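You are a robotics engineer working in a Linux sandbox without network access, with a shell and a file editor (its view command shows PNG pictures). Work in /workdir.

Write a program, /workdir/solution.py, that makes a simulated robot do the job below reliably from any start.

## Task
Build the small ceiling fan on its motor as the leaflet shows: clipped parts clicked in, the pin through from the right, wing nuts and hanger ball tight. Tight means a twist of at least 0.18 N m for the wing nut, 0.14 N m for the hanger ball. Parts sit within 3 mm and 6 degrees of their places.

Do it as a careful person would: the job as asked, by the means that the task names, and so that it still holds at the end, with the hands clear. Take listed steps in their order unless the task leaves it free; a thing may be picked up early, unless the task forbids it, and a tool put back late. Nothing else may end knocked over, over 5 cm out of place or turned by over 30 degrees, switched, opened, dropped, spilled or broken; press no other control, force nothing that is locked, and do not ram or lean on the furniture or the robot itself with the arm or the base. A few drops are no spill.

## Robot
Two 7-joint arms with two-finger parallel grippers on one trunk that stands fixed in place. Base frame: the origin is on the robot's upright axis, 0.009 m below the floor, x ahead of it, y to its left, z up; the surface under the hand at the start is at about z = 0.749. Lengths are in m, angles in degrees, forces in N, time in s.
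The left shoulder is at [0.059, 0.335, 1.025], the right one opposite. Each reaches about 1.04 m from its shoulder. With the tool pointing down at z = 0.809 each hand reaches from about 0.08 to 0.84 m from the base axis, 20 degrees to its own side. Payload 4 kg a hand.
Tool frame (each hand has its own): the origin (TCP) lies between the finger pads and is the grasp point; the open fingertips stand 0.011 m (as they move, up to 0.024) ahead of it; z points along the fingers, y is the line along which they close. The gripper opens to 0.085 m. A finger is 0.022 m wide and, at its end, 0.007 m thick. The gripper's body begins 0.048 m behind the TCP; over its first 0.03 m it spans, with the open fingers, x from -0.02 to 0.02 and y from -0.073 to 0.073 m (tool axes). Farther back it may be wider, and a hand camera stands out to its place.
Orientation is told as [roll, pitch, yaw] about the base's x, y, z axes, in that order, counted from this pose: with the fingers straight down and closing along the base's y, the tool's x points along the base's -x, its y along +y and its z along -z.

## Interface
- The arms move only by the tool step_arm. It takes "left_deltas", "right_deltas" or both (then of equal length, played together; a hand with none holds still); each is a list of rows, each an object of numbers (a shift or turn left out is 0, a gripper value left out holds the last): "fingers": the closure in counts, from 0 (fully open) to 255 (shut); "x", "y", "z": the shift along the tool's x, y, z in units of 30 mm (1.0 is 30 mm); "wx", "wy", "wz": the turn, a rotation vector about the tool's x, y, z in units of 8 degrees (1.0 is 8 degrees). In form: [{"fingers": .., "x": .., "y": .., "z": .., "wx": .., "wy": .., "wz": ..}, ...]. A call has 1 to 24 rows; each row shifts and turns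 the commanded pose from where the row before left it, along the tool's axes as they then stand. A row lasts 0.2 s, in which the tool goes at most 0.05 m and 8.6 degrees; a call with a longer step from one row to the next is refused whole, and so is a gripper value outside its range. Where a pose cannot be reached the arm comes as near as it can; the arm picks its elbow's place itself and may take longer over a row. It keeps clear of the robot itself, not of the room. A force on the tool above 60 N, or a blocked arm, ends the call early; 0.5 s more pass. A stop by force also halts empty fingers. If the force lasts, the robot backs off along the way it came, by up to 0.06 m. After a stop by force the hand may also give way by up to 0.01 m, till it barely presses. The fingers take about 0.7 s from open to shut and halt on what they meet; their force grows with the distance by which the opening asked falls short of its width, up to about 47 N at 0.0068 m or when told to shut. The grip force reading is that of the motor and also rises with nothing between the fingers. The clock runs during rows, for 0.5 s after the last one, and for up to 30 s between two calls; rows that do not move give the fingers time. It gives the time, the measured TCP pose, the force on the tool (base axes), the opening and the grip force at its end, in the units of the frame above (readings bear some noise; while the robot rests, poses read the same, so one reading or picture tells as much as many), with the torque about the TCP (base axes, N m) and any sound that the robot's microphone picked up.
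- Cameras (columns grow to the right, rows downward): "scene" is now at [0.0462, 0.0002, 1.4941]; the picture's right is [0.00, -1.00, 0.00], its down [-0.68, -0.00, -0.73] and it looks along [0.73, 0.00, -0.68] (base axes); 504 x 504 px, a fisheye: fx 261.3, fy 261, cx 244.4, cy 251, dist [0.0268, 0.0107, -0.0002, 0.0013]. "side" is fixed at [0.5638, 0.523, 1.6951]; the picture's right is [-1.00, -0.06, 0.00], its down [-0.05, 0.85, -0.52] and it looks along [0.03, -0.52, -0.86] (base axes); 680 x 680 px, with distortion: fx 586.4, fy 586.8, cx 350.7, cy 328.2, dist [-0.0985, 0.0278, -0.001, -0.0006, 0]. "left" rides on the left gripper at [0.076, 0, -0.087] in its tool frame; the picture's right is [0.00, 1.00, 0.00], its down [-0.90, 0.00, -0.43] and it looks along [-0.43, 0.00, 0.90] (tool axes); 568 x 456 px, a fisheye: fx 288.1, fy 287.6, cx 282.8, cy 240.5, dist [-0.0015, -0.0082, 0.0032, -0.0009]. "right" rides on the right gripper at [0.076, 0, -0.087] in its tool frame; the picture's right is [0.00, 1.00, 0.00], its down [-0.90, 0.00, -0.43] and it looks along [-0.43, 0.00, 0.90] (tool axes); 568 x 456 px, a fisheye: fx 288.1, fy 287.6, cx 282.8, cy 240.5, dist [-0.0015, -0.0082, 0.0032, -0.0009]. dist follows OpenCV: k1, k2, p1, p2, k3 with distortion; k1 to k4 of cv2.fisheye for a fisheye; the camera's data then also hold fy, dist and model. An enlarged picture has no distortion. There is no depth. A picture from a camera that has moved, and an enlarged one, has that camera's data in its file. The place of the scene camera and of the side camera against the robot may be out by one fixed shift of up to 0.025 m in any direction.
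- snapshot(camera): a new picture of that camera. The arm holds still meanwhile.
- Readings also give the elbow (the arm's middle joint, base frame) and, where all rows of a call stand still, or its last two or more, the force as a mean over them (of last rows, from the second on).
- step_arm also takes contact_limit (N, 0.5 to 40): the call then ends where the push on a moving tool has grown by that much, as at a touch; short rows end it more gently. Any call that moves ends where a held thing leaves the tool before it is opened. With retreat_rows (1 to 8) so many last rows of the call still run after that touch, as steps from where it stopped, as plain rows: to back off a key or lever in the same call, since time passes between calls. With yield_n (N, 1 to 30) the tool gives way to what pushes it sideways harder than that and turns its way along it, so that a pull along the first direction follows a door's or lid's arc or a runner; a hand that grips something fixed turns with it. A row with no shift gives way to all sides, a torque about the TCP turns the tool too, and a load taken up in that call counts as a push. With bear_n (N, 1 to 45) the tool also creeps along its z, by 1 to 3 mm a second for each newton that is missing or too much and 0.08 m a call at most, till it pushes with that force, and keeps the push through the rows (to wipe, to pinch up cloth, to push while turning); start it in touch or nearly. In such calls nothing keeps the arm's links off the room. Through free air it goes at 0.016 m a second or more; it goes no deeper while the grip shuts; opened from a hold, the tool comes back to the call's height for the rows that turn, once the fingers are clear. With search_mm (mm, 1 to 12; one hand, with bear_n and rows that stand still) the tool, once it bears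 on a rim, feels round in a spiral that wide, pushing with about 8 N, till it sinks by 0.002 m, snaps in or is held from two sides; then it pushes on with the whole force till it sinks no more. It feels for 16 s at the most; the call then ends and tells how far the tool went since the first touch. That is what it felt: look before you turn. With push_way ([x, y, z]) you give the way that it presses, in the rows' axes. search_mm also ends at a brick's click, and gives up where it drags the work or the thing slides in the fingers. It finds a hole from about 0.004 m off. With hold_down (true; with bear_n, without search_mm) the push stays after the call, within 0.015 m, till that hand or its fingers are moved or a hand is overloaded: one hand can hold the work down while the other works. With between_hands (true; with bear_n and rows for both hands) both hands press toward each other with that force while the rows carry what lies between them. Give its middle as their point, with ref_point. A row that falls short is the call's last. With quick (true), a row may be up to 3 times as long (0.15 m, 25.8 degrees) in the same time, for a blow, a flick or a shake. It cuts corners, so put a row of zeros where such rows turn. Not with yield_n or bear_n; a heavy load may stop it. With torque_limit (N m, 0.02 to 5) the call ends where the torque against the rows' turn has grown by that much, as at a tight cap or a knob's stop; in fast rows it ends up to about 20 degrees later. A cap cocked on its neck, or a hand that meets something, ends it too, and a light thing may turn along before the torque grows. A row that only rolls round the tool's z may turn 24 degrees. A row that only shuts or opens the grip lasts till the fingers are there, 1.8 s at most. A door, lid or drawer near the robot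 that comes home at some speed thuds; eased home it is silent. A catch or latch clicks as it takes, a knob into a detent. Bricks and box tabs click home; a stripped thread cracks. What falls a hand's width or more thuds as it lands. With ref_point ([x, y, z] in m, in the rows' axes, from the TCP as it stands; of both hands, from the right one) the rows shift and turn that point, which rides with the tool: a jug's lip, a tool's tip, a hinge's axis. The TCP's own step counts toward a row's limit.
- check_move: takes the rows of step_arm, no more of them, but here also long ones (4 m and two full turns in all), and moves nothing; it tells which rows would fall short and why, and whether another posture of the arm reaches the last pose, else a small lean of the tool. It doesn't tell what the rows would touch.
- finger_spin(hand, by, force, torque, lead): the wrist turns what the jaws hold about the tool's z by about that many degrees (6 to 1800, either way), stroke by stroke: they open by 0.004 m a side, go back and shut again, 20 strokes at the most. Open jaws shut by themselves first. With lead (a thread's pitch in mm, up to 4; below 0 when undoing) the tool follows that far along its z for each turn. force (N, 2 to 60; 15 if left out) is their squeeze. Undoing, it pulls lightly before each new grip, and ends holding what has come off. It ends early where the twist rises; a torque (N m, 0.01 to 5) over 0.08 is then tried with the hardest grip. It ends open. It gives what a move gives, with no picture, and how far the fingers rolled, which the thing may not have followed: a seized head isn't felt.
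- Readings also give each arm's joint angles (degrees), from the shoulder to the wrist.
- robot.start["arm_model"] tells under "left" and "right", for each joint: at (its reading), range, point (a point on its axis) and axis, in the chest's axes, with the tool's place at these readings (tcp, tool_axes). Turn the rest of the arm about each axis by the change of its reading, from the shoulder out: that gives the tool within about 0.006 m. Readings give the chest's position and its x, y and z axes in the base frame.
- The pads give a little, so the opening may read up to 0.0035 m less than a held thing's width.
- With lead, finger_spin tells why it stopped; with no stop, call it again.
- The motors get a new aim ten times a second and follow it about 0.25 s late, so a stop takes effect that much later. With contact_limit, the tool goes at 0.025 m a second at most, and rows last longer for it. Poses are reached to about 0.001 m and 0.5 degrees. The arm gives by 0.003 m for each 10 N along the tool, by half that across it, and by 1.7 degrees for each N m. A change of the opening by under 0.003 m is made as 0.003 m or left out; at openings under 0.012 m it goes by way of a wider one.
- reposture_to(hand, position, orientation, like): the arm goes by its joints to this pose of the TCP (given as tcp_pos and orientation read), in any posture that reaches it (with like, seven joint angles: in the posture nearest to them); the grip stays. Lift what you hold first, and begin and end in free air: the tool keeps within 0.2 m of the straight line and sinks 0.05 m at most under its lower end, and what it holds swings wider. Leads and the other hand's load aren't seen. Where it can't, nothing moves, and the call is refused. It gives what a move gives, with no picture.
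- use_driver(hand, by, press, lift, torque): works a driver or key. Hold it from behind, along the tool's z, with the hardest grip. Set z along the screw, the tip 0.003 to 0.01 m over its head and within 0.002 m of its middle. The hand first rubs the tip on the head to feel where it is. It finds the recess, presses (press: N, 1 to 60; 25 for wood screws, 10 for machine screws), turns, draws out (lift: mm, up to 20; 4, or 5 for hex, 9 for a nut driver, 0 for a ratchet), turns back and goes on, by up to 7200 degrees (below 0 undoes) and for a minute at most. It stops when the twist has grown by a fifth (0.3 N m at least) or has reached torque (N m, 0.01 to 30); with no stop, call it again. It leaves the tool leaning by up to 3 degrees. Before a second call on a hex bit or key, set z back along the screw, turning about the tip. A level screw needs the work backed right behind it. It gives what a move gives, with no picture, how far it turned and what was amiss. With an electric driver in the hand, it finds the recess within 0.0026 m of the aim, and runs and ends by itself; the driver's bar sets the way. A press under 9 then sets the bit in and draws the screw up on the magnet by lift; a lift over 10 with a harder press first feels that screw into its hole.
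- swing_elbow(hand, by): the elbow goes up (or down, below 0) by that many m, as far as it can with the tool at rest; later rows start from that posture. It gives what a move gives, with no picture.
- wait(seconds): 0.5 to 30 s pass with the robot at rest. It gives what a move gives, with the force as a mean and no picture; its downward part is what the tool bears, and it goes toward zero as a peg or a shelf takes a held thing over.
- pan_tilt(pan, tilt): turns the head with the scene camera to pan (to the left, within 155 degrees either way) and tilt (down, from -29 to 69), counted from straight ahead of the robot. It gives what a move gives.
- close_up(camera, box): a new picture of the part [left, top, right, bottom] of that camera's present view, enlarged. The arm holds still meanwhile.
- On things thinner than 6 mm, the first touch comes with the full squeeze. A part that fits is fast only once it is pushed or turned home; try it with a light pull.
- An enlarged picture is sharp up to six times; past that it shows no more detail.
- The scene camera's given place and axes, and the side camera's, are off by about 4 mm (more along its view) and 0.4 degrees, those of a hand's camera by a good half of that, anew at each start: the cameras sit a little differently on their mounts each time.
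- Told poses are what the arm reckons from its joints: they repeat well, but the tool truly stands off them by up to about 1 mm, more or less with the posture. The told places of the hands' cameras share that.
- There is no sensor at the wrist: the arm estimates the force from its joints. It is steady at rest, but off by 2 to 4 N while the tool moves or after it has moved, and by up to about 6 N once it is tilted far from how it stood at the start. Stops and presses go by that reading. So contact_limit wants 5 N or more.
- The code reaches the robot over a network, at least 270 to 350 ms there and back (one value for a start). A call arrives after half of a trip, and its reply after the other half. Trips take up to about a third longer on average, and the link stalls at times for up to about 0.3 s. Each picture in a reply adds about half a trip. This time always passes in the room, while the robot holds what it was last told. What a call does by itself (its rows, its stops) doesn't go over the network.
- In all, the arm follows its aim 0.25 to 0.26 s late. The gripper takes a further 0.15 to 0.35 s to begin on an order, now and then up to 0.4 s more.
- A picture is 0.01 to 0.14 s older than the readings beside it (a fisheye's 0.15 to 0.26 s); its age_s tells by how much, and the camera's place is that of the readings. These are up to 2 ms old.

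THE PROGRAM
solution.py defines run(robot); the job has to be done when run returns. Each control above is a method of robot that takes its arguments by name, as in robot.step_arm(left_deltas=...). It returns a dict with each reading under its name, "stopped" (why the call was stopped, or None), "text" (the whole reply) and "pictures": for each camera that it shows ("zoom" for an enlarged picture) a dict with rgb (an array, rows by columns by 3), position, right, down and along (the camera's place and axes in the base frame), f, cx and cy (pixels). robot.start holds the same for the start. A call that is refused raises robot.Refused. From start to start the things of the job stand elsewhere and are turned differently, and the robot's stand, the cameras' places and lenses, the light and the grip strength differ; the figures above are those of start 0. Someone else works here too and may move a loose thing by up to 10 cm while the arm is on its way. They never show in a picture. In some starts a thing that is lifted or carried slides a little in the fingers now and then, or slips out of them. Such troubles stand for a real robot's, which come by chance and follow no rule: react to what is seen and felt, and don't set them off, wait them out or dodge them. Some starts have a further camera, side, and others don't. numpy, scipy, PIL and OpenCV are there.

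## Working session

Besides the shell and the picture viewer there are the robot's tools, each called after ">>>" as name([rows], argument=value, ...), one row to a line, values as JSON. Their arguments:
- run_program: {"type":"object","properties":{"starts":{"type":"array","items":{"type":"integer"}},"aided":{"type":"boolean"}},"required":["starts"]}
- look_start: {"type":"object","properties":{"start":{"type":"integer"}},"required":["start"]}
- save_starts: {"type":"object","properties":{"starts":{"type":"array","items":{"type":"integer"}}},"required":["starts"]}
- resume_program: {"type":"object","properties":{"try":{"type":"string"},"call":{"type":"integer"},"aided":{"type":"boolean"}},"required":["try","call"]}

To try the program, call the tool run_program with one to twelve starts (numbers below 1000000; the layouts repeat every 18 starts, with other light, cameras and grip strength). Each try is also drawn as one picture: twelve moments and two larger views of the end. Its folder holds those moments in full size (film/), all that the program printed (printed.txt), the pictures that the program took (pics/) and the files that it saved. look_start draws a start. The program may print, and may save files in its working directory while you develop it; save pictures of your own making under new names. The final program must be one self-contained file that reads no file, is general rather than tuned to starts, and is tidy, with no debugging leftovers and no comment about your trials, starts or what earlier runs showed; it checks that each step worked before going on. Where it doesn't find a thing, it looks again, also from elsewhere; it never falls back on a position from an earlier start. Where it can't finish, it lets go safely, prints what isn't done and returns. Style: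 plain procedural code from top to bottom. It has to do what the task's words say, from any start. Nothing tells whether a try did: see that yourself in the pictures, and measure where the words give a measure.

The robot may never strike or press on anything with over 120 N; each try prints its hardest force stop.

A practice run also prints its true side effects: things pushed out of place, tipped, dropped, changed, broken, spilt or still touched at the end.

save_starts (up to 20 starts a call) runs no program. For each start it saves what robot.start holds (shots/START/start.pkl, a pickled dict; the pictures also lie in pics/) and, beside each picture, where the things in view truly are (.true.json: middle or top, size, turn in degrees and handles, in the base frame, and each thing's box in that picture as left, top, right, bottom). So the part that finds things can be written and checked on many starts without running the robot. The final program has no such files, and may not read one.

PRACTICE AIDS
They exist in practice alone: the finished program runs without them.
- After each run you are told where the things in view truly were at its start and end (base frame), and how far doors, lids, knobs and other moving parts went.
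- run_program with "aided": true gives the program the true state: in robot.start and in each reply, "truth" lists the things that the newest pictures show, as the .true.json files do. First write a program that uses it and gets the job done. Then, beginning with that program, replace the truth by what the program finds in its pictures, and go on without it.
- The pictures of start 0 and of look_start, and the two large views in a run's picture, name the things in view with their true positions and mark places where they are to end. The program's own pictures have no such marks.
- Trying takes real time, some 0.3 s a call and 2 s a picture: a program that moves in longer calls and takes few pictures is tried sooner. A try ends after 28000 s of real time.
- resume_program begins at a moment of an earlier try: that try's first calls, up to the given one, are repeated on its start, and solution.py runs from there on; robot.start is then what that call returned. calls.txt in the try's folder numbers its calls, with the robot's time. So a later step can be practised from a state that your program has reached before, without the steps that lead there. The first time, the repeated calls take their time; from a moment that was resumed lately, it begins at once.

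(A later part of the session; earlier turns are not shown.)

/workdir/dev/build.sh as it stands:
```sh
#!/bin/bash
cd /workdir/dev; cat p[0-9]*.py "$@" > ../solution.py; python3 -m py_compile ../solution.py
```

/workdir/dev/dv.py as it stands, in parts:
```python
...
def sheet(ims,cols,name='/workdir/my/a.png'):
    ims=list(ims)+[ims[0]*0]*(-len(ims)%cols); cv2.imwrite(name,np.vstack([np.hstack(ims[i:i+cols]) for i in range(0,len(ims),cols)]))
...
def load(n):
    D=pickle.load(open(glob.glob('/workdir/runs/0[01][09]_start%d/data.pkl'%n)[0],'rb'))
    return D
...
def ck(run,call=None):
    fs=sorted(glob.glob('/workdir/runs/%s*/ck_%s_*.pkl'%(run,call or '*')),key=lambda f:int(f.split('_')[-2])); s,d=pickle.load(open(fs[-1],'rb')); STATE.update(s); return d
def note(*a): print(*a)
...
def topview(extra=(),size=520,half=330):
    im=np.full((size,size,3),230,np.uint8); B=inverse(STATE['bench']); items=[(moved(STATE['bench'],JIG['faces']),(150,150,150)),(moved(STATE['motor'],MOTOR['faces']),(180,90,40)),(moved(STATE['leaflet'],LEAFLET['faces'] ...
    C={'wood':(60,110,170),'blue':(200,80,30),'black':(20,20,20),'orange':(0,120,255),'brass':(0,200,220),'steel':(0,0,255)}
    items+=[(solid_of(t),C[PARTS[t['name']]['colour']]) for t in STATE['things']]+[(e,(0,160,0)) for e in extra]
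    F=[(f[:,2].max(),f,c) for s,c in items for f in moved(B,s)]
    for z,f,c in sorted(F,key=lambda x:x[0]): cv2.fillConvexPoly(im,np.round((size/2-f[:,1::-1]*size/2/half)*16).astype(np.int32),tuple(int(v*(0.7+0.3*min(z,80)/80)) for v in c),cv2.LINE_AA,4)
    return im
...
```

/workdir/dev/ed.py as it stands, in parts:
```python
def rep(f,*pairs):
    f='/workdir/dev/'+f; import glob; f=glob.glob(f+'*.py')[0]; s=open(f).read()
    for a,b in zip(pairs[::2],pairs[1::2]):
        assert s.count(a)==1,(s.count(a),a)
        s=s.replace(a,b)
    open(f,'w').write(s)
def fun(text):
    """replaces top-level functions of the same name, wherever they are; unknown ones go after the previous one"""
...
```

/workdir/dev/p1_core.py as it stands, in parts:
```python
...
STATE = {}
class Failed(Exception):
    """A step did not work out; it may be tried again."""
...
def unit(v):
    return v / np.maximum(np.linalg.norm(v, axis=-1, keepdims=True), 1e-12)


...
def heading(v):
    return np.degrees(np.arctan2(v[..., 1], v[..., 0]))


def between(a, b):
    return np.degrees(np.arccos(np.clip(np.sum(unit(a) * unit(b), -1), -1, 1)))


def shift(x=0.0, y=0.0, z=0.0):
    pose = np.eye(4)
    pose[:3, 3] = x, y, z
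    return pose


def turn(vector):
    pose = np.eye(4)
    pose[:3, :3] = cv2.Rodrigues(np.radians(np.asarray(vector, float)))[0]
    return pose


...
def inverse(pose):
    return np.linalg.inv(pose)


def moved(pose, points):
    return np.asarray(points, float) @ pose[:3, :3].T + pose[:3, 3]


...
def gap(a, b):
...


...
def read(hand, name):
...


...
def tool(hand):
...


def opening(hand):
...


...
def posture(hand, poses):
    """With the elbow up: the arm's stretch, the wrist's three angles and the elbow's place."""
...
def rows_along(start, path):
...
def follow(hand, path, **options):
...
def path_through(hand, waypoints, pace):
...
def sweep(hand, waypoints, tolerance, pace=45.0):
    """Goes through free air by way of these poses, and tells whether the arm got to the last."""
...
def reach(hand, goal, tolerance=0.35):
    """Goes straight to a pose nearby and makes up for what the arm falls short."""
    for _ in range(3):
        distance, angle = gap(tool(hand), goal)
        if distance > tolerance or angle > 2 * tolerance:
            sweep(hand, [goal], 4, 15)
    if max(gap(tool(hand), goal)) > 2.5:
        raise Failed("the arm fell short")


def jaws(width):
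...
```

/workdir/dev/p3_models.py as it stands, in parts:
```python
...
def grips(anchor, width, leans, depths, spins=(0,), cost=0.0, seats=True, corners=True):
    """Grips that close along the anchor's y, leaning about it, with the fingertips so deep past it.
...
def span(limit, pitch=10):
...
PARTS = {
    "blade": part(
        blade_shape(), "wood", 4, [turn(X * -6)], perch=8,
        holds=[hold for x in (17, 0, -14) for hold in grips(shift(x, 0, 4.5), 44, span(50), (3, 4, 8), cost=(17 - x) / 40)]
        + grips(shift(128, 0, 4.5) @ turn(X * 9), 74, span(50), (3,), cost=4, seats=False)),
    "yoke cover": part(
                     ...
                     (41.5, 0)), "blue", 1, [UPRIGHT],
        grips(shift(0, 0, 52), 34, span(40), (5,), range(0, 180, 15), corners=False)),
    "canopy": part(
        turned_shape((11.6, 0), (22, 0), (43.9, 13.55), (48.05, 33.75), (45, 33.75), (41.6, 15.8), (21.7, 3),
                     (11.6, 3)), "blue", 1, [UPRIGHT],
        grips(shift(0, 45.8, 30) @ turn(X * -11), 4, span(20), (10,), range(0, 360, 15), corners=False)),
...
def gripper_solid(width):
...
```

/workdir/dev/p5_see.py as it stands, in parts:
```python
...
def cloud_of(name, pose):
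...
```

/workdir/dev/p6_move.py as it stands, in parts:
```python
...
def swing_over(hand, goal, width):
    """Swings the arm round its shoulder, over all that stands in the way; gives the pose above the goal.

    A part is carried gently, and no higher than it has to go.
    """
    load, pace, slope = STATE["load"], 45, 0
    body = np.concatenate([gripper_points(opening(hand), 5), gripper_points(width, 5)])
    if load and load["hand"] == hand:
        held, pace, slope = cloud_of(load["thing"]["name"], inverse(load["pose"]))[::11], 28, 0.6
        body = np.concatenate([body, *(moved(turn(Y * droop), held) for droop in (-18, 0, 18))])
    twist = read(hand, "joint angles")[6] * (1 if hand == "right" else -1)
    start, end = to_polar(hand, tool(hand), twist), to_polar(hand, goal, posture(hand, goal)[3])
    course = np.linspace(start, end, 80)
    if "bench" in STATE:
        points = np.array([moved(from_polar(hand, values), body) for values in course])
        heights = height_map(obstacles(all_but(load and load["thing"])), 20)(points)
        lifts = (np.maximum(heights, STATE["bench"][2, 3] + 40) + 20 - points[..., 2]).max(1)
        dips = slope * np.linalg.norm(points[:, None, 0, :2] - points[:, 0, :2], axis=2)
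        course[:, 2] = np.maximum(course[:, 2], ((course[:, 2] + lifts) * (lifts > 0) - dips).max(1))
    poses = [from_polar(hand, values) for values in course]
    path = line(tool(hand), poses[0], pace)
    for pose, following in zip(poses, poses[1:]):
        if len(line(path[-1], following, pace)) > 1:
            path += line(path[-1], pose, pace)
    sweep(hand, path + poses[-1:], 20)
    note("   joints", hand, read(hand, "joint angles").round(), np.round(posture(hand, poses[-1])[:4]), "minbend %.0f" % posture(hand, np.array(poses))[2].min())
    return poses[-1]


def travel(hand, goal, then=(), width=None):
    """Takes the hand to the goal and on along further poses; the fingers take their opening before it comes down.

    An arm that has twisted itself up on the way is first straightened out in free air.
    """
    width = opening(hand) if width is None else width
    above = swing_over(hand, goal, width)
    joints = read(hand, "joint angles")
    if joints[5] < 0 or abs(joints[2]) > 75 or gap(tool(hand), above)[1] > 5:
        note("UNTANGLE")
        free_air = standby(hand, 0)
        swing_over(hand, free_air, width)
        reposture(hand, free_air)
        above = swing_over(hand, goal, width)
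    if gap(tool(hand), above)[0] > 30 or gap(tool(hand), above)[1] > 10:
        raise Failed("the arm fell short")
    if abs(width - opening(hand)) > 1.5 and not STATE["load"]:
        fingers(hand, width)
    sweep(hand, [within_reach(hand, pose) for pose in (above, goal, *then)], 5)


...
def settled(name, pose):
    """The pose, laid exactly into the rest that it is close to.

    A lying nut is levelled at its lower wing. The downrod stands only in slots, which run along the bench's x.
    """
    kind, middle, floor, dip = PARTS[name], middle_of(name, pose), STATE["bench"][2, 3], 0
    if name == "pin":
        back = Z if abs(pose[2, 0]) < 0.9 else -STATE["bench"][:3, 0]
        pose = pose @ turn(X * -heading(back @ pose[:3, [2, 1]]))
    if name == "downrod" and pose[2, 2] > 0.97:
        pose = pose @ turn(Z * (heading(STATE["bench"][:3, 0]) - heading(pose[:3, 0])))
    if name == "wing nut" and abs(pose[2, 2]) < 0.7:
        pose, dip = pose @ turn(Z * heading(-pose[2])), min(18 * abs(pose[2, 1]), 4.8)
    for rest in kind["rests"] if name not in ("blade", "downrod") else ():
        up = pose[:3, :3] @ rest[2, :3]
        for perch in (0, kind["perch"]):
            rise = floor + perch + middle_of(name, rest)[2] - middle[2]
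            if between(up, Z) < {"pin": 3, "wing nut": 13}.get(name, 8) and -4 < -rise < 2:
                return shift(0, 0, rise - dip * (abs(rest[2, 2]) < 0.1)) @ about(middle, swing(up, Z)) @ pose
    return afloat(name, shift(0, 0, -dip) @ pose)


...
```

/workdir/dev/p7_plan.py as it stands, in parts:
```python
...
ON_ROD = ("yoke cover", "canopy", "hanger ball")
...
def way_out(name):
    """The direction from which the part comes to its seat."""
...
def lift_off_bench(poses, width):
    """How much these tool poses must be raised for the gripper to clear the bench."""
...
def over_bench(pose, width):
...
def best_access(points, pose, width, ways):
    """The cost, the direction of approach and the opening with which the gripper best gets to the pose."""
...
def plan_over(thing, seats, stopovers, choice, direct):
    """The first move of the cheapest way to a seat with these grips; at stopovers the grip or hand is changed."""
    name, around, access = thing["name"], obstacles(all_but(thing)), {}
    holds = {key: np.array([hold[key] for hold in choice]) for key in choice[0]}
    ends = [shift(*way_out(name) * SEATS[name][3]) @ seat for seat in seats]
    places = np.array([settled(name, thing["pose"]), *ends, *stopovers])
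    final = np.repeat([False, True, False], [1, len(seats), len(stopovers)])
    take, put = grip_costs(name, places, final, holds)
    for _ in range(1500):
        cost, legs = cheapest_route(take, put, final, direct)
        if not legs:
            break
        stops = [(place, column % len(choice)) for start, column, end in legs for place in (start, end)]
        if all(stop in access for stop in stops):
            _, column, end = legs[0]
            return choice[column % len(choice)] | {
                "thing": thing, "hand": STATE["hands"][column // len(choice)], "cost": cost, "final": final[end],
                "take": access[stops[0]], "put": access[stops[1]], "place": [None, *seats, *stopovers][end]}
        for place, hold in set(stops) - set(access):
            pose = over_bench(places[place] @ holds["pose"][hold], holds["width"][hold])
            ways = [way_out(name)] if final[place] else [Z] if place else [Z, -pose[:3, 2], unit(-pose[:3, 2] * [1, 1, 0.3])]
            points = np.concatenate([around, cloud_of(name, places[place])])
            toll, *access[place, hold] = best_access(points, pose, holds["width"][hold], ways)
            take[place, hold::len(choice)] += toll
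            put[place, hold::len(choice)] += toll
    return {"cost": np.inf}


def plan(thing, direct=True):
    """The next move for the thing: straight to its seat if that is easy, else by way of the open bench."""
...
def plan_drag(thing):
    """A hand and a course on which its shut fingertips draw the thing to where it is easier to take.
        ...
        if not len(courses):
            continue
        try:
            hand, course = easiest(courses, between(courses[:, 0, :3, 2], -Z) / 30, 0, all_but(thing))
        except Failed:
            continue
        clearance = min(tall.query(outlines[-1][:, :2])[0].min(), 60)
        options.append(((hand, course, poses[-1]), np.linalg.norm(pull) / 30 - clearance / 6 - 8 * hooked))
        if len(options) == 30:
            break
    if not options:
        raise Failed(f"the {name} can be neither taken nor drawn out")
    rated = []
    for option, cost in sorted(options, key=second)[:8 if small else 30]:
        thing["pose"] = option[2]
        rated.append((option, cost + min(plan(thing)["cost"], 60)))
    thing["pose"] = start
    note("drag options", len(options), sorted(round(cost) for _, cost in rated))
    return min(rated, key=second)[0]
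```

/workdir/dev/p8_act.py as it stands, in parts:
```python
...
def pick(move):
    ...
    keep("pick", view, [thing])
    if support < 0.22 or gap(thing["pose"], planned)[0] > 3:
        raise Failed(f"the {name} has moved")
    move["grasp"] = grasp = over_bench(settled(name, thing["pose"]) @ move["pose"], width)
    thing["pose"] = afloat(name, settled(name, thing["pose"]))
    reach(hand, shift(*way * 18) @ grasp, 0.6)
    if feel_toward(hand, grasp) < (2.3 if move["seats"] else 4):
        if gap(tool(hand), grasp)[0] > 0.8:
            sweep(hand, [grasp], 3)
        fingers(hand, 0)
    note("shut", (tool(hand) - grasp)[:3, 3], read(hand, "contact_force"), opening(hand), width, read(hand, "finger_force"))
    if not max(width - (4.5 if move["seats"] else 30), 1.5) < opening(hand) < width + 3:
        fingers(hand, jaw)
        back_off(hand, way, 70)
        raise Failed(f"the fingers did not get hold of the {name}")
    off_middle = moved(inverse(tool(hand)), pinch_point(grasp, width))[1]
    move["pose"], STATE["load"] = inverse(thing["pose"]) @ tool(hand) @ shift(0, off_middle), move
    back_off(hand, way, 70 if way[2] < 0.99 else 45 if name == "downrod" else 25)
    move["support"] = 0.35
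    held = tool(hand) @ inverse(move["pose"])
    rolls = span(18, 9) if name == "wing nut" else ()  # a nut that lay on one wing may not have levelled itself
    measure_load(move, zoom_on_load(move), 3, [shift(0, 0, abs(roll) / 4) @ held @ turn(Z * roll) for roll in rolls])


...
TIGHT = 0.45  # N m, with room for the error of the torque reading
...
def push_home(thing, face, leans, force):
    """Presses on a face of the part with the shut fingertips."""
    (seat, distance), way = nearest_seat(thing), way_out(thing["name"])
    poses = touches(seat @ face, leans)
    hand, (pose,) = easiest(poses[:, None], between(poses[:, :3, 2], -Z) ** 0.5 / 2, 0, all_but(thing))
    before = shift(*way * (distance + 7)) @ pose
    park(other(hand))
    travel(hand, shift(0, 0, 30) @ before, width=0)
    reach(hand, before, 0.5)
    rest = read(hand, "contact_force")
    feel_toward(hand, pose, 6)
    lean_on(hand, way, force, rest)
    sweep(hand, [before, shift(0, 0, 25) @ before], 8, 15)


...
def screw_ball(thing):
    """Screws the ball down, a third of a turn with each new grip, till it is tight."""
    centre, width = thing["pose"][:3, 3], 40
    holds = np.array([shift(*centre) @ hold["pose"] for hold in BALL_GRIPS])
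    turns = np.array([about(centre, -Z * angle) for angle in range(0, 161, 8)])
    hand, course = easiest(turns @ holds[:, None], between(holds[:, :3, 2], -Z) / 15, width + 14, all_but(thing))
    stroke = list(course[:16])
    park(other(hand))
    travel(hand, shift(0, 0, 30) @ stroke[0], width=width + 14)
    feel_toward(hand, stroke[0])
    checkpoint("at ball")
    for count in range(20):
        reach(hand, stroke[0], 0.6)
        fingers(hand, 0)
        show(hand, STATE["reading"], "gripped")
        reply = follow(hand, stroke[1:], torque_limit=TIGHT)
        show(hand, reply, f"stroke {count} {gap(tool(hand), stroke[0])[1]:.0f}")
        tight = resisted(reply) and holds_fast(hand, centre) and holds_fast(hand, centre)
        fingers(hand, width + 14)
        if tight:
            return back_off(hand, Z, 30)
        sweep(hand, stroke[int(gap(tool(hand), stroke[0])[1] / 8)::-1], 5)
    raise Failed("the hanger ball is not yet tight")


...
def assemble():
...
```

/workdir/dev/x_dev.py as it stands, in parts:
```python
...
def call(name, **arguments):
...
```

```bash
cd /workdir; cat > /tmp/e.py <<'E'
from ed import *
rep('p8', '''    rolls = span(18, 9) if name == "wing nut" else ()  # a nut that lay on one wing may not have levelled itself
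''', '''    rolls = span(18, 9) if name == "wing nut" and abs(held[2, 2]) < 0.3 else ()  # it may still be rolled as it lay
''', 'sweep(hand, [grasp], 3)', 'sweep(hand, [grasp])', '@ before], 8, 15)', '@ before], 15)', '/ 8)::-1], 5)', '/ 8)::-1])')
rep('p6', 'poses[-1:], 20)', 'poses[-1:])', '(above, goal, *then)], 5)', '(above, goal, *then)])')
rep('p1', 'sweep(hand, [goal], 4, 15)', 'sweep(hand, [goal], 15)')
fun('''def sweep(hand, waypoints, pace=45.0):
    """Goes through free air by way of these poses."""
    if stopped := follow(hand, path_through(hand, waypoints, pace))["stopped"]:
        raise Failed(stopped)
    note("short", gap(tool(hand), waypoints[-1]), read(hand, "joint angles"), posture(hand, waypoints[-1])[:4]) if max(gap(tool(hand), waypoints[-1])) > 5 else None
''')
E
./P /tmp/e.py; cat > /tmp/b2.py <<'E'
from dv import *
import dv
dv.note=lambda *a:print(*a) if a[0].startswith('drag') else None
ims=[]
for s,c in ((11,406),(11,544),(15,566),(16,480),(9,445),(13,625),(12,410),(8,460)):
    f=max((f for f in glob.glob(f'/workdir/runs/032_start{s}/ck_*.pkl') if int(f.split('_')[-2])<c),key=lambda f:int(f.split('_')[-2]))
    STATE.update(pickle.load(open(f,'rb'))[0]); STATE['failures']=0; name='blade'
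    t=[t for t in STATE['things'] if t['name']==name and not t['fitted'] and t['sure']][0]; t0=time.time()
    m=plan(t); print(s,m['cost'],m.get('width'),m.get('take'),round(time.time()-t0))
    try: h,c,p=plan_drag(t)
    except Failed as e: print(e); continue
    ex=[moved(p,PARTS[name]['model']['faces']),moved(c[3],gripper_solid(0)[:48])]; print('  drag',h,(c[-1]-c[3])[:3,3],gap(c[-1],c[3])[1],between(c[3][:3,2],-Z),round(time.time()-t0)); ims.append(topview(ex,400,620)); t['pose']=p; print('  then',plan(t)['cost'])
sheet(ims,4)
E
./P /tmp/b2.py
```

```text
11 inf None None 1
drag options 30 [-3, 0, 0, 1, 1, 2, 2, 3, 4, 4, 51, 51, 52, 52, 52, 52, 52, 52, 53, 53, 53, 53, 54, 54, 54, 55, 56, 57, 59, 61]
  drag left [79.29 -4.2   0.  ] 40.98381468286962 59.999999999999986 11
  then 3.7224510734285228
11 inf None None 0
drag options 30 [-3, -2, -2, -2, -2, -2, 6, 51, 51, 51, 51, 51, 52, 52, 52, 52, 52, 52, 52, 52, 52, 53, 53, 53, 53, 53, 54, 54, 54, 55]
  drag left [54.17 59.45 -0.  ] 30.985398169899916 29.999999999999993 11
  then 4.791450717549143
15 inf None None 0
drag options 30 [10, 14, 16, 51, 51, 51, 51, 51, 51, 51, 51, 51, 51, 52, 52, 52, 52, 53, 53, 53, 53, 54, 54, 55, 55, 57, 59, 59, 60, 61]
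  drag left [54.68 87.56  0.  ] 51.80958717865213 29.999999999999993 11
  then 16.489206103572858
16 inf None None 0
drag options 30 [8, 14, 51, 51, 51, 51, 52, 52, 52, 52, 52, 52, 52, 52, 52, 53, 53, 53, 53, 55, 55, 55, 55, 57, 57, 60, 60, 63, 63, 64]
  drag left [-72.36 102.95   0.  ] 78.31425861812822 29.999999999999993 11
  then 11.636944760189541Traceback (most recent call last):
  File "/tmp/b2.py", line 8, in <module>
    t=[t for t in STATE['things'] if t['name']==name and not t['fitted'] and t['sure']][0]; t0=time.time()
      ~~~~~~~~~~~~~~~~~~~~~~~~~~~~~~~~~~~~~~~~~~~~~~~~~~~~~~~~~~~~~~~~~~~~~~~~~~~~~~~~~^^^
IndexError: list index out of range
```

View /workdir/my/a.png

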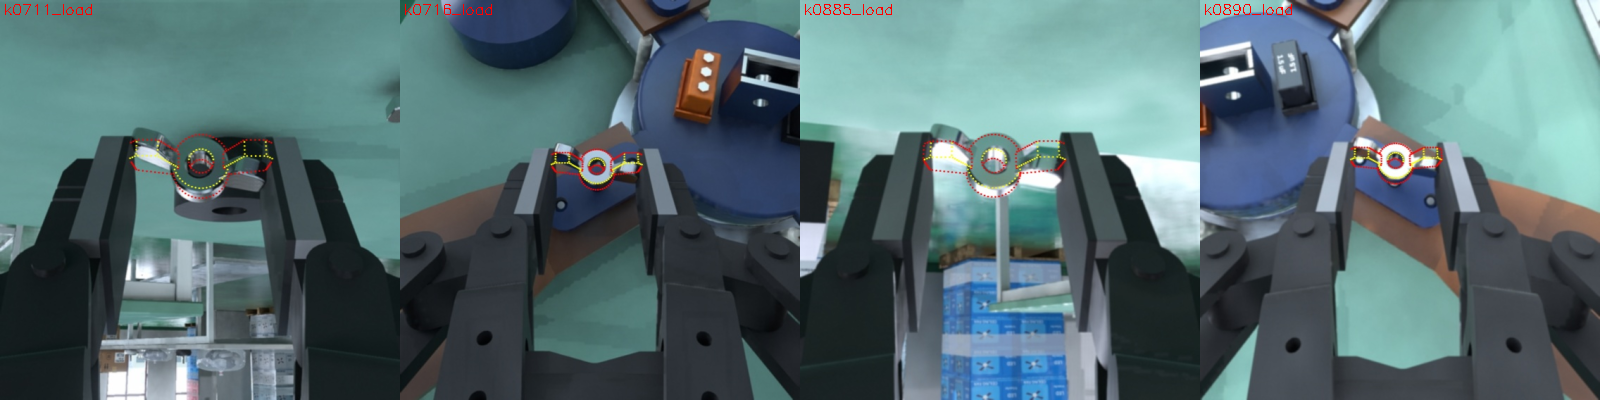

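```bash
cd /workdir
cat > /tmp/e.py <<'E'
from ed import *
rep('p7', 'if len(options) == 30:', 'if len(options) == 50:', '[:8 if small else 30]', '[:8 if small else 50]')
E
./P /tmp/e.py; cat > dev/e8.py <<'E'
DROPS = ["downrod", "pin", "yoke cover", "canopy", "hanger ball"]
_follow = follow
_rng = np.random.default_rng(int(time.time()))
def follow(hand, path, **options):
    load = STATE["load"]
    if load and load["thing"]["name"] in DROPS and not options and len(path) > 8 and gap(tool(hand), path[-1])[0] > 100:
        DROPS.remove(load["thing"]["name"])
        rows = rows_along(tool(hand), path)[:24]
        k = int(_rng.integers(1, max(len(rows) - 4, 2)))
        rows[k] |= jaws(min(opening(hand) + 12, 85))
        r = call("step_arm", **{f"{hand}_deltas": rows[:k + 4]})
        note("TESTDROP", load["thing"]["name"], k, len(rows), moved(inverse(STATE["bench"]), path[k + 2][:3, 3]))
        raise Failed("test drop")
    return _follow(hand, path, **options)
def experiment():
    assemble()
    print(' \n'*1200)
E
dev/build.sh x_dev.py e8.py; grep -h "slipped out\|shifted in" runs/0{26,32}_*/printed.txt | sort | uniq -c; for s in 8 3 6 7; do grep "FITTED wing" runs/032_start$s/log.txt | tail -1 | cut -c1-30; done
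```

```text
      5 Setback: the blade has slipped out.
      1 Setback: the capacitor has slipped out.
      4 Setback: the clamp has slipped out.
      1 Setback: the hanger ball has slipped out.
      1 Setback: the terminal block has slipped out.
      1 Setback: the wing nut has shifted in the fingers.
      5 Setback: the wing nut has slipped out.
      1 Setback: the yoke cover has slipped out.
1264 t2280 FITTED wing nut [-0
1247 t2402 FITTED wing nut [-0
1325 t2423 FITTED wing nut [-0
1258 t2351 FITTED wing nut [-0
```

>>> resume_program(try="032_start8", call=1264, aided=true)

```text
start 8: the program ran to its end; ended at 3750 s after 722 calls; force stops 0; side effects: none; picture: runs/035_start8/film.png
truly, at the start (base frame, m): small blade middle [0.474, 0.142, 0.759], turned -101.0 degrees; blade clamp middle [0.735, -0.31, 0.762], turned -7.0 degrees; small blade middle [0.666, 0.1, 0.75], turned 0.0 degrees; blade clamp middle [0.728, -0.365, 0.762], turned -7.0 degrees; small blade middle [0.707, 0.271, 0.764], turned 83.0 degrees; blade clamp middle [0.722, -0.421, 0.762], turned -7.0 degrees; small blade middle [0.848, 0.321, 0.751], turned -62.0 degrees; blade clamp middle [0.715, -0.477, 0.762], turned -7.0 degrees; short downrod middle [0.58, -0.297, 0.814], turned -97.0 degrees; clevis pin middle [0.504, -0.23, 0.752], turned -128.0 degrees; yoke cover middle [0.46, -0.346, 0.773], turned 53.0 degrees; ceiling canopy middle [0.447, -0.577, 0.762], turned 93.0 degrees; wing nut middle [0.668, -0.187, 0.754], turned -26.0 degrees; wing nut middle [0.637, -0.326, 0.754], turned 1.0 degrees; wing nut middle [0.788, -0.418, 0.752], turned 59.0 degrees; wing nut middle [0.798, -0.484, 0.752], turned 136.0 degrees
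truly, at the end (base frame, m): small blade middle [0.55, 0.066, 0.801], turned 126.0 degrees; blade clamp middle [0.696, -0.126, 0.806], turned 127.0 degrees; small blade middle [0.767, 0.036, 0.801], turned 36.0 degrees; blade clamp middle [0.575, -0.11, 0.806], turned 37.0 degrees; small blade middle [0.52, -0.151, 0.801], turned -143.0 degrees; blade clamp middle [0.59, 0.011, 0.806], turned 127.0 degrees; small blade middle [0.738, -0.18, 0.801], turned -52.0 degrees; blade clamp middle [0.712, -0.005, 0.806], turned 37.0 degrees; short downrod middle [0.643, -0.057, 0.861], turned 83.0 degrees; clevis pin middle [0.643, -0.058, 0.817], turned -97.0 degrees; yoke cover middle [0.622, -0.21, 0.773], turned 95.0 degrees; ceiling canopy middle [0.447, -0.577, 0.762], turned 93.0 degrees; wing nut middle [0.696, -0.125, 0.818], turned 179.0 degrees; wing nut middle [0.575, -0.11, 0.818], turned -7.0 degrees; wing nut middle [0.591, 0.011, 0.818], turned 133.0 degrees; wing nut middle [0.711, -0.005, 0.818], turned 68.0 degrees
rst.
Setback: the yoke cover had to be drawn out first.
Not done: yoke cover, canopy, hanger ball.
```

```bash
cd /workdir; X=" load \| shut \| let go\|sway\|confirm\|rolled\|feel " ./Q 035 8 | head -90
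```

```text
1264 resumed 0.80 /workdir/runs/032_start8/ck_1264_2280.3.pkl
1272 inspect downrod False 0.70 0.50 [0.03 0.02 0.07] low 5.99 tilt 0.08
1278 pick downrod right lean 9.92 support 0.50 shift [-0. -0.01 0.08]
1286 TESTDROP downrod 4 11 [0.04 -98.75 198.83]
1286 FAILED advance (downrod) test drop
1328 short (5.19 0.28) [-67. 19. -4.2 85.1 1.2 76.1 -0.6] (546.84 0.00 76.34 -0.00)
1354 stock 0 False ((downrod 0.78)) MISSING ()
1362 inspect downrod False 0.68 0.41 [-0.49 0.75 -0.26] low -0.15 tilt 89.98
1368 pick downrod right lean 16.80 support 0.40 shift [-0.82 -1.15 -0.03]
1395 inspect downrod False 0.66 0.48 [-0.14 -0.25 -0.12] low 0.27 tilt 89.81
1401 pick downrod right lean 50.41 support 0.49 shift [0.58 0.31 -0.2 ]
1424 FITTED downrod [0.6 0.1 0.49] 0.32 failures 1
1434 inspect pin False 1.03 0.56 [9.92 -8.07 -18.73] low 0.39 tilt 7.34
1443 inspect pin False 1.00 0.52 [-0.34 -0.07 0.71] low 0.67 tilt 8.67
1450 pick pin right lean 11.42 support 0.50 shift [0.18 0.19 0.03]
1494 inspect pin True 0.39 0.49 [0.15 0.99 -0.76] low 64.82 tilt 0.79
1495 FITTED pin [1. 0.03 -0.69] 0.79 failures 0
1503 inspect yoke cover False 0.99 0.52 [-0.06 0.17 -0.36] low -0.13 tilt 0.08
1517 pick yoke cover right lean 30.00 support 0.59 shift [0. -0.19 -0. ]
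1525 TESTDROP yoke cover 6 18 [-46.8 -188.96 193.67]
1525 FAILED advance (yoke cover) test drop
1592 stock 0 False ((yoke cover 0.70)) MISSING ()
1600 TUMBLED 0.09 0.57 (45.33 171.62)
1600 inspect yoke cover False 0.52 0.57 [-8.15 0.9 -1.69] low -0.60 tilt 138.18
1601 drag options 50 (57 57 58 58 58 58 59 59 59 59 59 59 59 59 59 59 60 60 60 60 60 60 60 60 60 60 60 60 60 60 60 60 60 60 
1610 DRAG 0.1 [92.89 24.59 -0. ] 7 None [658.4 -195.6 834.6] [-0.8 -1.1 -0.8] [0.06 0.05 0.23] w0.0
1611 FAILED advance (yoke cover) the yoke cover had to be drawn out first
1621 TUMBLED 0.02 0.16 (112.92 128.48)
1621 inspect yoke cover False -0.45 0.16 [-74.31 -42.59 15.64] low -2.68 tilt 74.62
1621 err!!! insb yoke cover [22.01 -13.03 16.85] tilt 75/138
1621 FAILED advance (yoke cover) the yoke cover is not where it was
1687 stock 0 False ((yoke cover 0.73)) MISSING ()
1695 TUMBLED 0.10 0.54 (50.74 141.57)
1695 inspect yoke cover False 0.55 0.54 [-2.58 4.94 -1.7 ] low -0.21 tilt 138.05
1696 drag options 50 (58 58 58 58 58 58 58 58 58 59 59 59 59 59 59 59 59 59 60 60 60 60 60 60 60 61 61 61 61 61 61 61 61 61 
1700 short (6.06 0.70) [15.5 41.3 9.7 96.9 -10.1 42.3 7.1] (496.59 0.00 41.72 -2.09)
1701 short (5.69 0.41) [16.8 42.1 10.1 97.7 -9.6 41.1 6.4] (496.59 0.00 41.72 -2.09)
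1705 DRAG 7.4 [80.1 35.38 0. ] 57 None [619.8 -210.3 782. ] [-1.6 -1.9 0.7] [0.08 0.03 0.26] w0.0
1706 FAILED advance (yoke cover) the yoke cover had to be drawn out first
1775 stock 0 False ((yoke cover 0.74)) MISSING ()
1783 TUMBLED 0.08 0.57 (55.85 144.62)
1783 inspect yoke cover False 0.54 0.57 [-7.35 5.74 -3.83] low -0.27 tilt 138.09
1784 drag options 50 (55 55 56 57 57 58 58 58 58 58 58 58 58 58 58 59 59 59 59 59 59 59 60 60 60 60 60 60 60 60 60 60 61 61 
1791 DRAG 1.5 [18.89 16.99 0. ] 7 None [609.1 -229.1 849.2] [-2. -4.5 6.6] [0.36 0.05 0.15] w0.0
1792 FAILED advance (yoke cover) the yoke cover had to be drawn out first
1801 inspect yoke cover False 1.07 0.60 [0.29 -1.97 -0.74] low -0.77 tilt 138.27
1802 drag options 50 (55 56 57 57 57 57 57 58 58 58 58 58 58 58 58 58 58 58 58 59 59 59 59 59 59 59 59 60 60 60 60 60 60 60 
1809 DRAG 0.3 [21.46 -17.95 0. ] 4 None [619.6 -219. 847.1] [0.5 -2.4 -1.9] [0.29 0.25 0.16] w0.0
1810 FAILED advance (yoke cover) the yoke cover had to be drawn out first
1819 TUMBLED 0.04 0.57 (51.62 176.86)
1819 inspect yoke cover False 0.40 0.57 [-22.69 16.53 -0.45] low -0.43 tilt 138.17
1828 inspect yoke cover False 1.06 0.58 [0.11 0.2 -0.51] low -0.54 tilt 138.22
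1829 drag options 50 (56 56 56 56 56 57 57 57 57 57 58 58 58 58 58 58 58 58 58 58 58 58 58 58 59 59 59 59 59 60 60 60 60 60 
1836 DRAG 0.2 [15.64 -23.22 -0. ] 7 None [666.7 -268.4 824.4] [-0.7 -1. -0.3] [0.13 0.05 0.24] w0.0
1837 FAILED advance (yoke cover) the yoke cover had to be drawn out first
1846 TUMBLED 0.03 0.55 (55.66 157.37)
1846 inspect yoke cover False 0.29 0.55 [-24.51 26.48 -0.66] low -0.67 tilt 138.14
1855 inspect yoke cover False 1.00 0.52 [0.23 -0.17 -0.2 ] low -0.20 tilt 138.15
1856 drag options 50 (55 55 56 57 57 58 58 58 58 58 58 58 58 58 58 58 58 58 59 59 59 59 59 59 59 59 59 60 60 60 60 60 60 60 
1863 DRAG -0.2 [11.21 -27.96 -0. ] 25 None [662.1 -240.4 789.4] [-0.4 0. 0. ] [0.03 0.25 0.2 ] w0.0
1864 FAILED advance (yoke cover) the yoke cover had to be drawn out first
1930 stock 0 False ((yoke cover 0.59)) MISSING ()
1938 TUMBLED 0.11 0.56 (54.07 166.81)
1938 inspect yoke cover False 0.58 0.56 [-19.36 -12.94 -0.43] low -0.38 tilt 137.63
1947 inspect yoke cover False 1.05 0.57 [-0.07 0.12 -0.64] low -0.64 tilt 137.66
1948 drag options 50 (56 56 57 57 57 57 57 57 57 58 58 58 58 58 58 58 58 59 59 59 59 59 59 59 60 60 60 60 60 61 61 61 61 61 
1955 DRAG 5.4 [-22.92 17.88 0. ] 18 None [600.2 -172.6 841.7] [0.6 -1.7 -0.8] [0.4 0.15 0.18] w0.0
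1956 FAILED advance (yoke cover) the yoke cover had to be drawn out first
1965 TUMBLED 0.03 0.57 (57.06 151.97)
1965 inspect yoke cover False 0.33 0.57 [16.37 -25.61 -0.5 ] low -0.51 tilt 137.66
1974 inspect yoke cover False 0.94 0.46 [-0.31 0.11 -0.63] low -0.61 tilt 137.48
1975 drag options 50 (56 56 56 57 57 57 57 58 58 58 58 58 58 58 59 59 59 59 59 59 59 59 60 60 60 60 60 60 60 60 60 61 61 61 
1983 DRAG 8.5 [-9.38 21.96 -0. ] 26 None [617.9 -218. 796.1] [2. -3.7 0. ] [0.49 0.42 0.32] w0.0
1984 FAILED advance (yoke cover) the yoke cover had to be drawn out first
1986 real time 1229.27 cpu 286.77
```

```bash
cd /workdir; cat > /tmp/e.py <<'E'
from ed import *
rep('p3', '''        grips(shift(0, 0, 52), 34, span(40), (5,), range(0, 180, 15), corners=False)),''',
'''        grips(shift(0, 0, 52), 34, span(40), (5,), range(0, 180, 15), corners=False)
        + grips(shift(0, 0, 52), 34, range(-90, -49, 10), (6,), cost=2, seats=False)
        + grips(shift(0, 43, 4), 4, range(120, 241, 20), (7,), range(0, 360, 45), cost=2, seats=False),
        layings=[turn(Y * tilt) for tilt in (0, 0, 24, 138)]),''')
rep('p6', '''    if name == "wing nut" and abs(pose[2, 2]) < 0.7:''', '''    if name in ON_ROD and abs(pose[2, 2]) < 0.9:
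        pose = pose @ turn(Z * heading(-pose[2]))
    if name == "wing nut" and abs(pose[2, 2]) < 0.7:''')
E
./P /tmp/e.py; cat > /tmp/b3.py <<'E'
from dv import *
import dv
dv.note=lambda *a:None
for c in (1601,1696,1784,1802,1829,1856,1948,1975):
    ck('035_start8',c); STATE['failures']=0; STATE['tried']=[]; name='yoke cover'
    t=[t for t in STATE['things'] if t['name']==name][0]; out=[]
    for k in range(4):
        t0=time.time(); m=plan(t)
        if np.isinf(m['cost']): out.append('inf'); break
        g=settled(name,t['pose'])@m['pose']; p=m['place']@m['pose']
        out.append('%s c%.0f w%d lean %.0f->%.0f tilt %.0f %.0fs'%(m['hand'][0],m['cost'],m['width'],between(g[:3,2],-Z),between(p[:3,2],-Z),between(m['place'][:3,2],Z),time.time()-t0))
        if m['final']: break
        t['pose']=m['place'] if m['place'][2,2]<0.5 else shift(*m['place'][:2,3],STATE['bench'][2,3])
    print(c,' | '.join(out))
E
./P /tmp/b3.py
```

```text
1601 inf
1696 inf
1784 inf
1802 inf
1829 inf
1856 inf
1948 inf
1975 inf
```

```bash
cd /workdir; cat > /tmp/a.py <<'E'
from dv import *
ck('035_start8',1829); name='yoke cover'; t=[t for t in STATE['things'] if t['name']==name][0]; k=PARTS[name]
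print(moved(inverse(STATE['bench']),t['pose'][:3,3]),settled(name,t['pose'])[2])
for h in k['grips']:
    if h['seats'] or abs(h['pose'][1,1]-1)>0.01 or h['pose'][1,3]<-1: continue
    o=[]
    for lay in k['layings'][1:]:
        P=STATE['bench']@shift(0,-500)@lay; g=P@h['pose']; w=h['width']; l=lift_off_bench(g,w)
        o.append('lean %3.0f lift %4.1f acc %4.1f'%(between(g[:3,2],-Z),l,best_access(cloud_of(name,P),over_bench(g,w),w,[Z])[0])+'/%4.1f'%best_access(cloud_of(name,P),over_bench(g,w),w,[-g[:3,2]])[0] if between(g[:3,2],-Z)<68 else '-')
    print(w,' | '.join(o))
E
./P /tmp/a.py
```

```text
[   6.12 -149.     52.04] [ -0.67  -0.    -0.75 797.85]
34 - | lean  66 lift  0.0 acc  4.1/ 4.1 | lean  48 lift  0.0 acc  inf/ 4.1
34 - | lean  66 lift  0.0 acc  0.0/ 0.0 | lean  48 lift  1.7 acc  inf/ 0.0
34 - | lean  66 lift  0.0 acc  inf/ inf | lean  48 lift  0.0 acc  inf/ inf
34 - | lean  56 lift  0.0 acc  6.3/ 6.3 | lean  58 lift  0.0 acc  inf/ 6.3
34 - | lean  56 lift  0.0 acc  0.0/ 0.0 | lean  58 lift  2.6 acc  inf/ 0.1
34 - | lean  56 lift  0.0 acc  inf/ inf | lean  58 lift  0.0 acc  inf/ inf
34 - | lean  46 lift  0.0 acc  inf/ inf | -
34 - | lean  46 lift  0.0 acc  0.0/ 0.0 | -
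34 - | lean  46 lift  0.0 acc  inf/ inf | -
34 lean  60 lift  0.0 acc  1.6/ 1.6 | lean  36 lift  0.0 acc  1.6/ 1.6 | -
34 lean  60 lift  0.0 acc  0.0/ 0.0 | lean  36 lift  0.0 acc  0.0/ 0.0 | -
34 lean  60 lift  0.0 acc  inf/ inf | lean  36 lift  0.0 acc  inf/ inf | -
34 lean  50 lift  0.0 acc  3.9/ 3.9 | lean  26 lift  0.0 acc  3.9/ 3.9 | -
34 lean  50 lift  0.0 acc  0.0/ 0.0 | lean  26 lift  0.0 acc  0.0/ 0.0 | -
34 lean  50 lift  0.0 acc  inf/ inf | lean  26 lift  0.0 acc  inf/ inf | -
4 - | - | -
4 - | - | -
4 - | - | -
4 - | - | -
4 - | - | -
4 - | - | -
4 - | - | lean  62 lift  0.0 acc  0.2/ 0.0
4 - | - | lean  62 lift  0.0 acc  0.4/ 0.0
4 - | - | lean  62 lift  0.0 acc  0.0/ 0.0
4 - | - | lean  42 lift  0.0 acc  0.0/ 0.0
4 - | - | lean  42 lift  0.0 acc  0.8/ 0.0
4 - | - | lean  42 lift  0.0 acc  0.0/ 0.0
4 - | - | lean  22 lift  0.0 acc  0.0/ 0.0
4 - | - | lean  22 lift  0.0 acc  0.8/ 0.0
4 - | - | lean  22 lift  0.0 acc  0.0/ 0.0
4 - | - | lean   2 lift  0.0 acc  0.1/ 0.0
4 - | - | lean   2 lift  0.0 acc  2.8/ 2.8
4 - | - | lean   2 lift  0.0 acc  0.0/ 0.0
4 - | - | lean  18 lift  0.0 acc  inf/ inf
4 - | - | lean  18 lift  0.0 acc  inf/ inf
4 - | - | lean  18 lift  0.0 acc  inf/ inf
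```

```bash
cd /workdir; cat > /tmp/e.py <<'E'
from ed import *
rep('p3', '''grips(shift(0, 0, 52), 34, range(-90, -49, 10), (6,), cost=2, seats=False)''','''grips(shift(0, 0, 54.5), 34, range(-95, -54, 5), (6,), cost=2, seats=False, corners=False)''')
rep('p7', '''            ways = [way_out(name)] if final[place] else [Z] if place else [Z, -pose[:3, 2], unit(-pose[:3, 2] * [1, 1, 0.3])]
''','''            ways = [way_out(name)] if final[place] else [Z, -pose[:3, 2]]
            ways += [] if place else [unit(-pose[:3, 2] * [1, 1, 0.3])]
''')
E
./P /tmp/e.py; ./P /tmp/b3.py
```

```text
1601 r c19 w4 lean 2->2 tilt 138 1s | r c13 w34 lean 48->66 tilt 24 1s | r c3 w34 lean 30->30 tilt 0 1s
1696 r c21 w4 lean 2->2 tilt 138 1s | r c14 w34 lean 48->66 tilt 24 0s | r c3 w34 lean 30->30 tilt 0 0s
1784 r c20 w4 lean 2->2 tilt 138 0s | r c14 w34 lean 48->66 tilt 24 1s | r c3 w34 lean 30->30 tilt 0 1s
1802 r c20 w4 lean 2->2 tilt 138 1s | r c14 w34 lean 48->66 tilt 24 1s | r c3 w34 lean 30->30 tilt 0 1s
1829 r c21 w4 lean 2->2 tilt 138 2s | r c14 w34 lean 48->66 tilt 24 1s | r c3 w34 lean 30->30 tilt 0 1s
1856 r c20 w4 lean 2->2 tilt 138 0s | r c14 w34 lean 48->66 tilt 24 1s | r c3 w34 lean 30->30 tilt 0 1s
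1948 r c21 w4 lean 2->2 tilt 138 1s | r c14 w34 lean 48->66 tilt 24 1s | r c3 w34 lean 30->30 tilt 0 1s
1975 r c20 w4 lean 3->2 tilt 138 1s | r c13 w34 lean 48->66 tilt 24 0s | r c3 w34 lean 30->30 tilt 0 1s
```

```bash
cd /workdir; sed -i 's/len(path) > 8 and gap(tool(hand), path\[-1\])\[0\] > 100/len(path) > 5 and gap(tool(hand), path[-1])[0] > 72/' dev/e8.py; dev/build.sh x_dev.py e8.py
```

```text
(no output)
```

>>> resume_program(try="032_start3", call=1247, aided=true)

```text
start 3: the program ran to its end; ended at 6136 s after 1761 calls; force stops 0; side effects: none; picture: runs/036_start3/film.png
truly, at the start (base frame, m): small blade middle [0.502, 0.152, 0.759], turned -84.0 degrees; blade clamp middle [0.76, -0.393, 0.765], turned -12.0 degrees; small blade middle [0.632, 0.194, 0.766], turned 84.0 degrees; blade clamp middle [0.753, -0.435, 0.765], turned -4.0 degrees; small blade middle [0.722, 0.185, 0.766], turned 84.0 degrees; blade clamp middle [0.75, -0.5, 0.765], turned -9.0 degrees; small blade middle [0.848, 0.2, 0.76], turned 71.0 degrees; blade clamp middle [0.744, -0.563, 0.765], turned -6.0 degrees; short downrod middle [0.605, -0.385, 0.816], turned -96.0 degrees; clevis pin middle [0.671, -0.44, 0.754], turned 117.0 degrees; yoke cover middle [0.513, -0.405, 0.776], turned -102.0 degrees; ceiling canopy middle [0.466, -0.559, 0.765], turned -127.0 degrees; wing nut middle [0.652, -0.303, 0.754], turned -79.0 degrees; wing nut middle [0.679, -0.422, 0.754], turned -66.0 degrees; wing nut middle [0.663, -0.519, 0.757], turned -4.0 degrees; wing nut middle [0.608, -0.546, 0.754], turned -9.0 degrees
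truly, at the end (base frame, m): 
 be drawn out first.
Setback: the canopy had to be drawn out first.
Not done: canopy, hanger ball.
```

```bash
cd /workdir; X=" load \| shut \| let go\|sway\|confirm\|rolled\|feel \|drag options\|short" W=110 ./Q 036 3 | head -75
```

```text
1247 resumed 0.30 /workdir/runs/032_start3/ck_1247_2402.2.pkl
1258 inspect downrod False 0.70 0.51 [0.14 -0.25 -0.56] low 5.79 tilt 0.13
1264 pick downrod right lean 9.87 support 0.52 shift [-0.08 -0.29 0.12]
1274 TESTDROP downrod 6 11 [0.65 -41.68 211.83]
1274 FAILED advance (downrod) test drop
1340 stock 0 False ((downrod 0.53)) MISSING ()
1348 TUMBLED 0.11 0.24 (120.76 174.13)
1348 inspect downrod False 0.20 0.24 [-23.13 -16.24 50.41] low 49.80 tilt 82.10
1348 err!!! insb downrod [-11.41 -7.72 1.98] tilt 82/97
1348 REFUTED downrod
1348 stock 0 True ((downrod 0.38)) MISSING ()
1356 tumble 0.15 0.20 (124.81 160.08)
1356 inspect downrod False 0.28 0.15 [10.07 -8.55 -6.02] low -2.24 tilt 91.51
1356 err!!! insb downrod [-2. 1.74 -53.96] tilt 92/97
1356 REFUTED downrod
1421 stock 1 False ((downrod 0.60)) MISSING ()
1429 tumble 0.02 -0.04 (120.54 123.83)
1429 inspect downrod False -0.32 0.02 [7.59 2.76 -7.59] low -9.53 tilt 93.64
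1429 err!!! insb downrod [37.55 -55.15 -59.44] tilt 94/97
1429 REFUTED downrod
1429 stock 1 True ((downrod 0.52)) MISSING ()
1440 TUMBLED 0.06 0.12 (139.79 137.07)
1440 inspect downrod False -0.26 0.12 [-5.68 53.49 66.53] low 25.72 tilt 148.78
1440 err!!! insb downrod [1.67 -7.28 17.81] tilt 149/97
1440 REFUTED downrod
1440 stock 1 True ((downrod 0.50)) MISSING ()
1448 TUMBLED 0.10 0.23 (123.39 173.58)
1448 inspect downrod False 0.14 0.23 [-25.22 7.3 28.89] low 4.70 tilt 61.76
1448 err!!! insb downrod [-8.27 0.89 -22.58] tilt 62/97
1448 REFUTED downrod
1448 stock 1 True ((downrod 0.49)) MISSING ()
1456 TUMBLED 0.16 0.22 (121.40 172.82)
1456 inspect downrod False 0.28 0.22 [-10.14 -5.9 51.87] low 49.84 tilt 82.25
1456 err!!! insb downrod [-10.86 -7.34 1.96] tilt 82/97
1456 REFUTED downrod
1524 stock 2 False () MISSING ()
1525 FAILED advance (downrod) the downrod cannot be looked at
1525 FAILED advance (downrod) the downrod cannot be looked at
1525 FAILED advance (downrod) the downrod cannot be looked at
1592 stock 0 False ((downrod 0.71)) MISSING ()
1600 TUMBLED 0.09 0.23 (123.79 148.42)
1600 inspect downrod False -0.32 0.23 [-55.28 3.83 22.02] low 2.41 tilt 115.56
1600 err!!! insb downrod [12.93 -21.3 -29.26] tilt 116/97
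1600 REFUTED downrod
1600 stock 0 True ((downrod 0.67)) MISSING ()
1608 TUMBLED 0.03 0.21 (74.48 169.43)
1608 inspect downrod False -0.36 0.21 [-63.44 -0.8 39.28] low 34.89 tilt 78.04
1608 err!!! insb downrod [-13.69 -0.21 -9.26] tilt 78/97
1608 REFUTED downrod
1608 stock 0 True ((downrod 0.59)) MISSING ()
1616 tumble 0.23 0.22 (64.10 89.45)
1616 inspect downrod False 0.36 0.23 [-8.27 2.33 3.28] low 4.57 tilt 82.78
1616 err!!! insb downrod [15.4 6.96 -40.77] tilt 83/97
1616 REFUTED downrod
1616 stock 0 True ((downrod 0.55)) MISSING ()
1624 tumble 0.15 0.12 (71.48 52.92)
1624 inspect downrod False 0.31 0.15 [-11.8 -11.37 -2.05] low 6.16 tilt 90.15
1624 err!!! insb downrod [-3.57 -4.08 -46.71] tilt 90/97
1624 REFUTED downrod
1691 stock 1 False ((downrod 0.63)) MISSING ()
1699 tumble 0.34 0.22 (146.68 132.39)
1699 inspect downrod False 0.11 0.34 [13.32 4.36 5.46] low 9.76 tilt 90.29
1699 err!!! insb downrod [17.83 64.36 -42.97] tilt 90/97
1708 tumble 0.12 0.10 (58.69 144.26)
1708 inspect downrod False 0.26 0.12 [5.52 -10.61 -2.6 ] low 4.69 tilt 93.22
1708 err!!! insb downrod [23.34 53.74 -45.57] tilt 93/97
1708 FAILED advance (downrod) the downrod is not where it was
1776 stock 0 False () MISSING (downrod)
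1776 stock 0 True ((downrod 0.48)) MISSING ()
1784 TUMBLED 0.13 0.22 (101.88 164.88)
1784 inspect downrod False 0.27 0.22 [-21.72 -3.32 18.57] low 0.60 tilt 116.40
1784 err!!! insb downrod [-10.65 -0.72 -30.31] tilt 116/97
1784 REFUTED downrod
1851 stock 1 False ((downrod 0.59)) MISSING ()
1859 tumble 0.16 0.19 (112.35 162.50)
```

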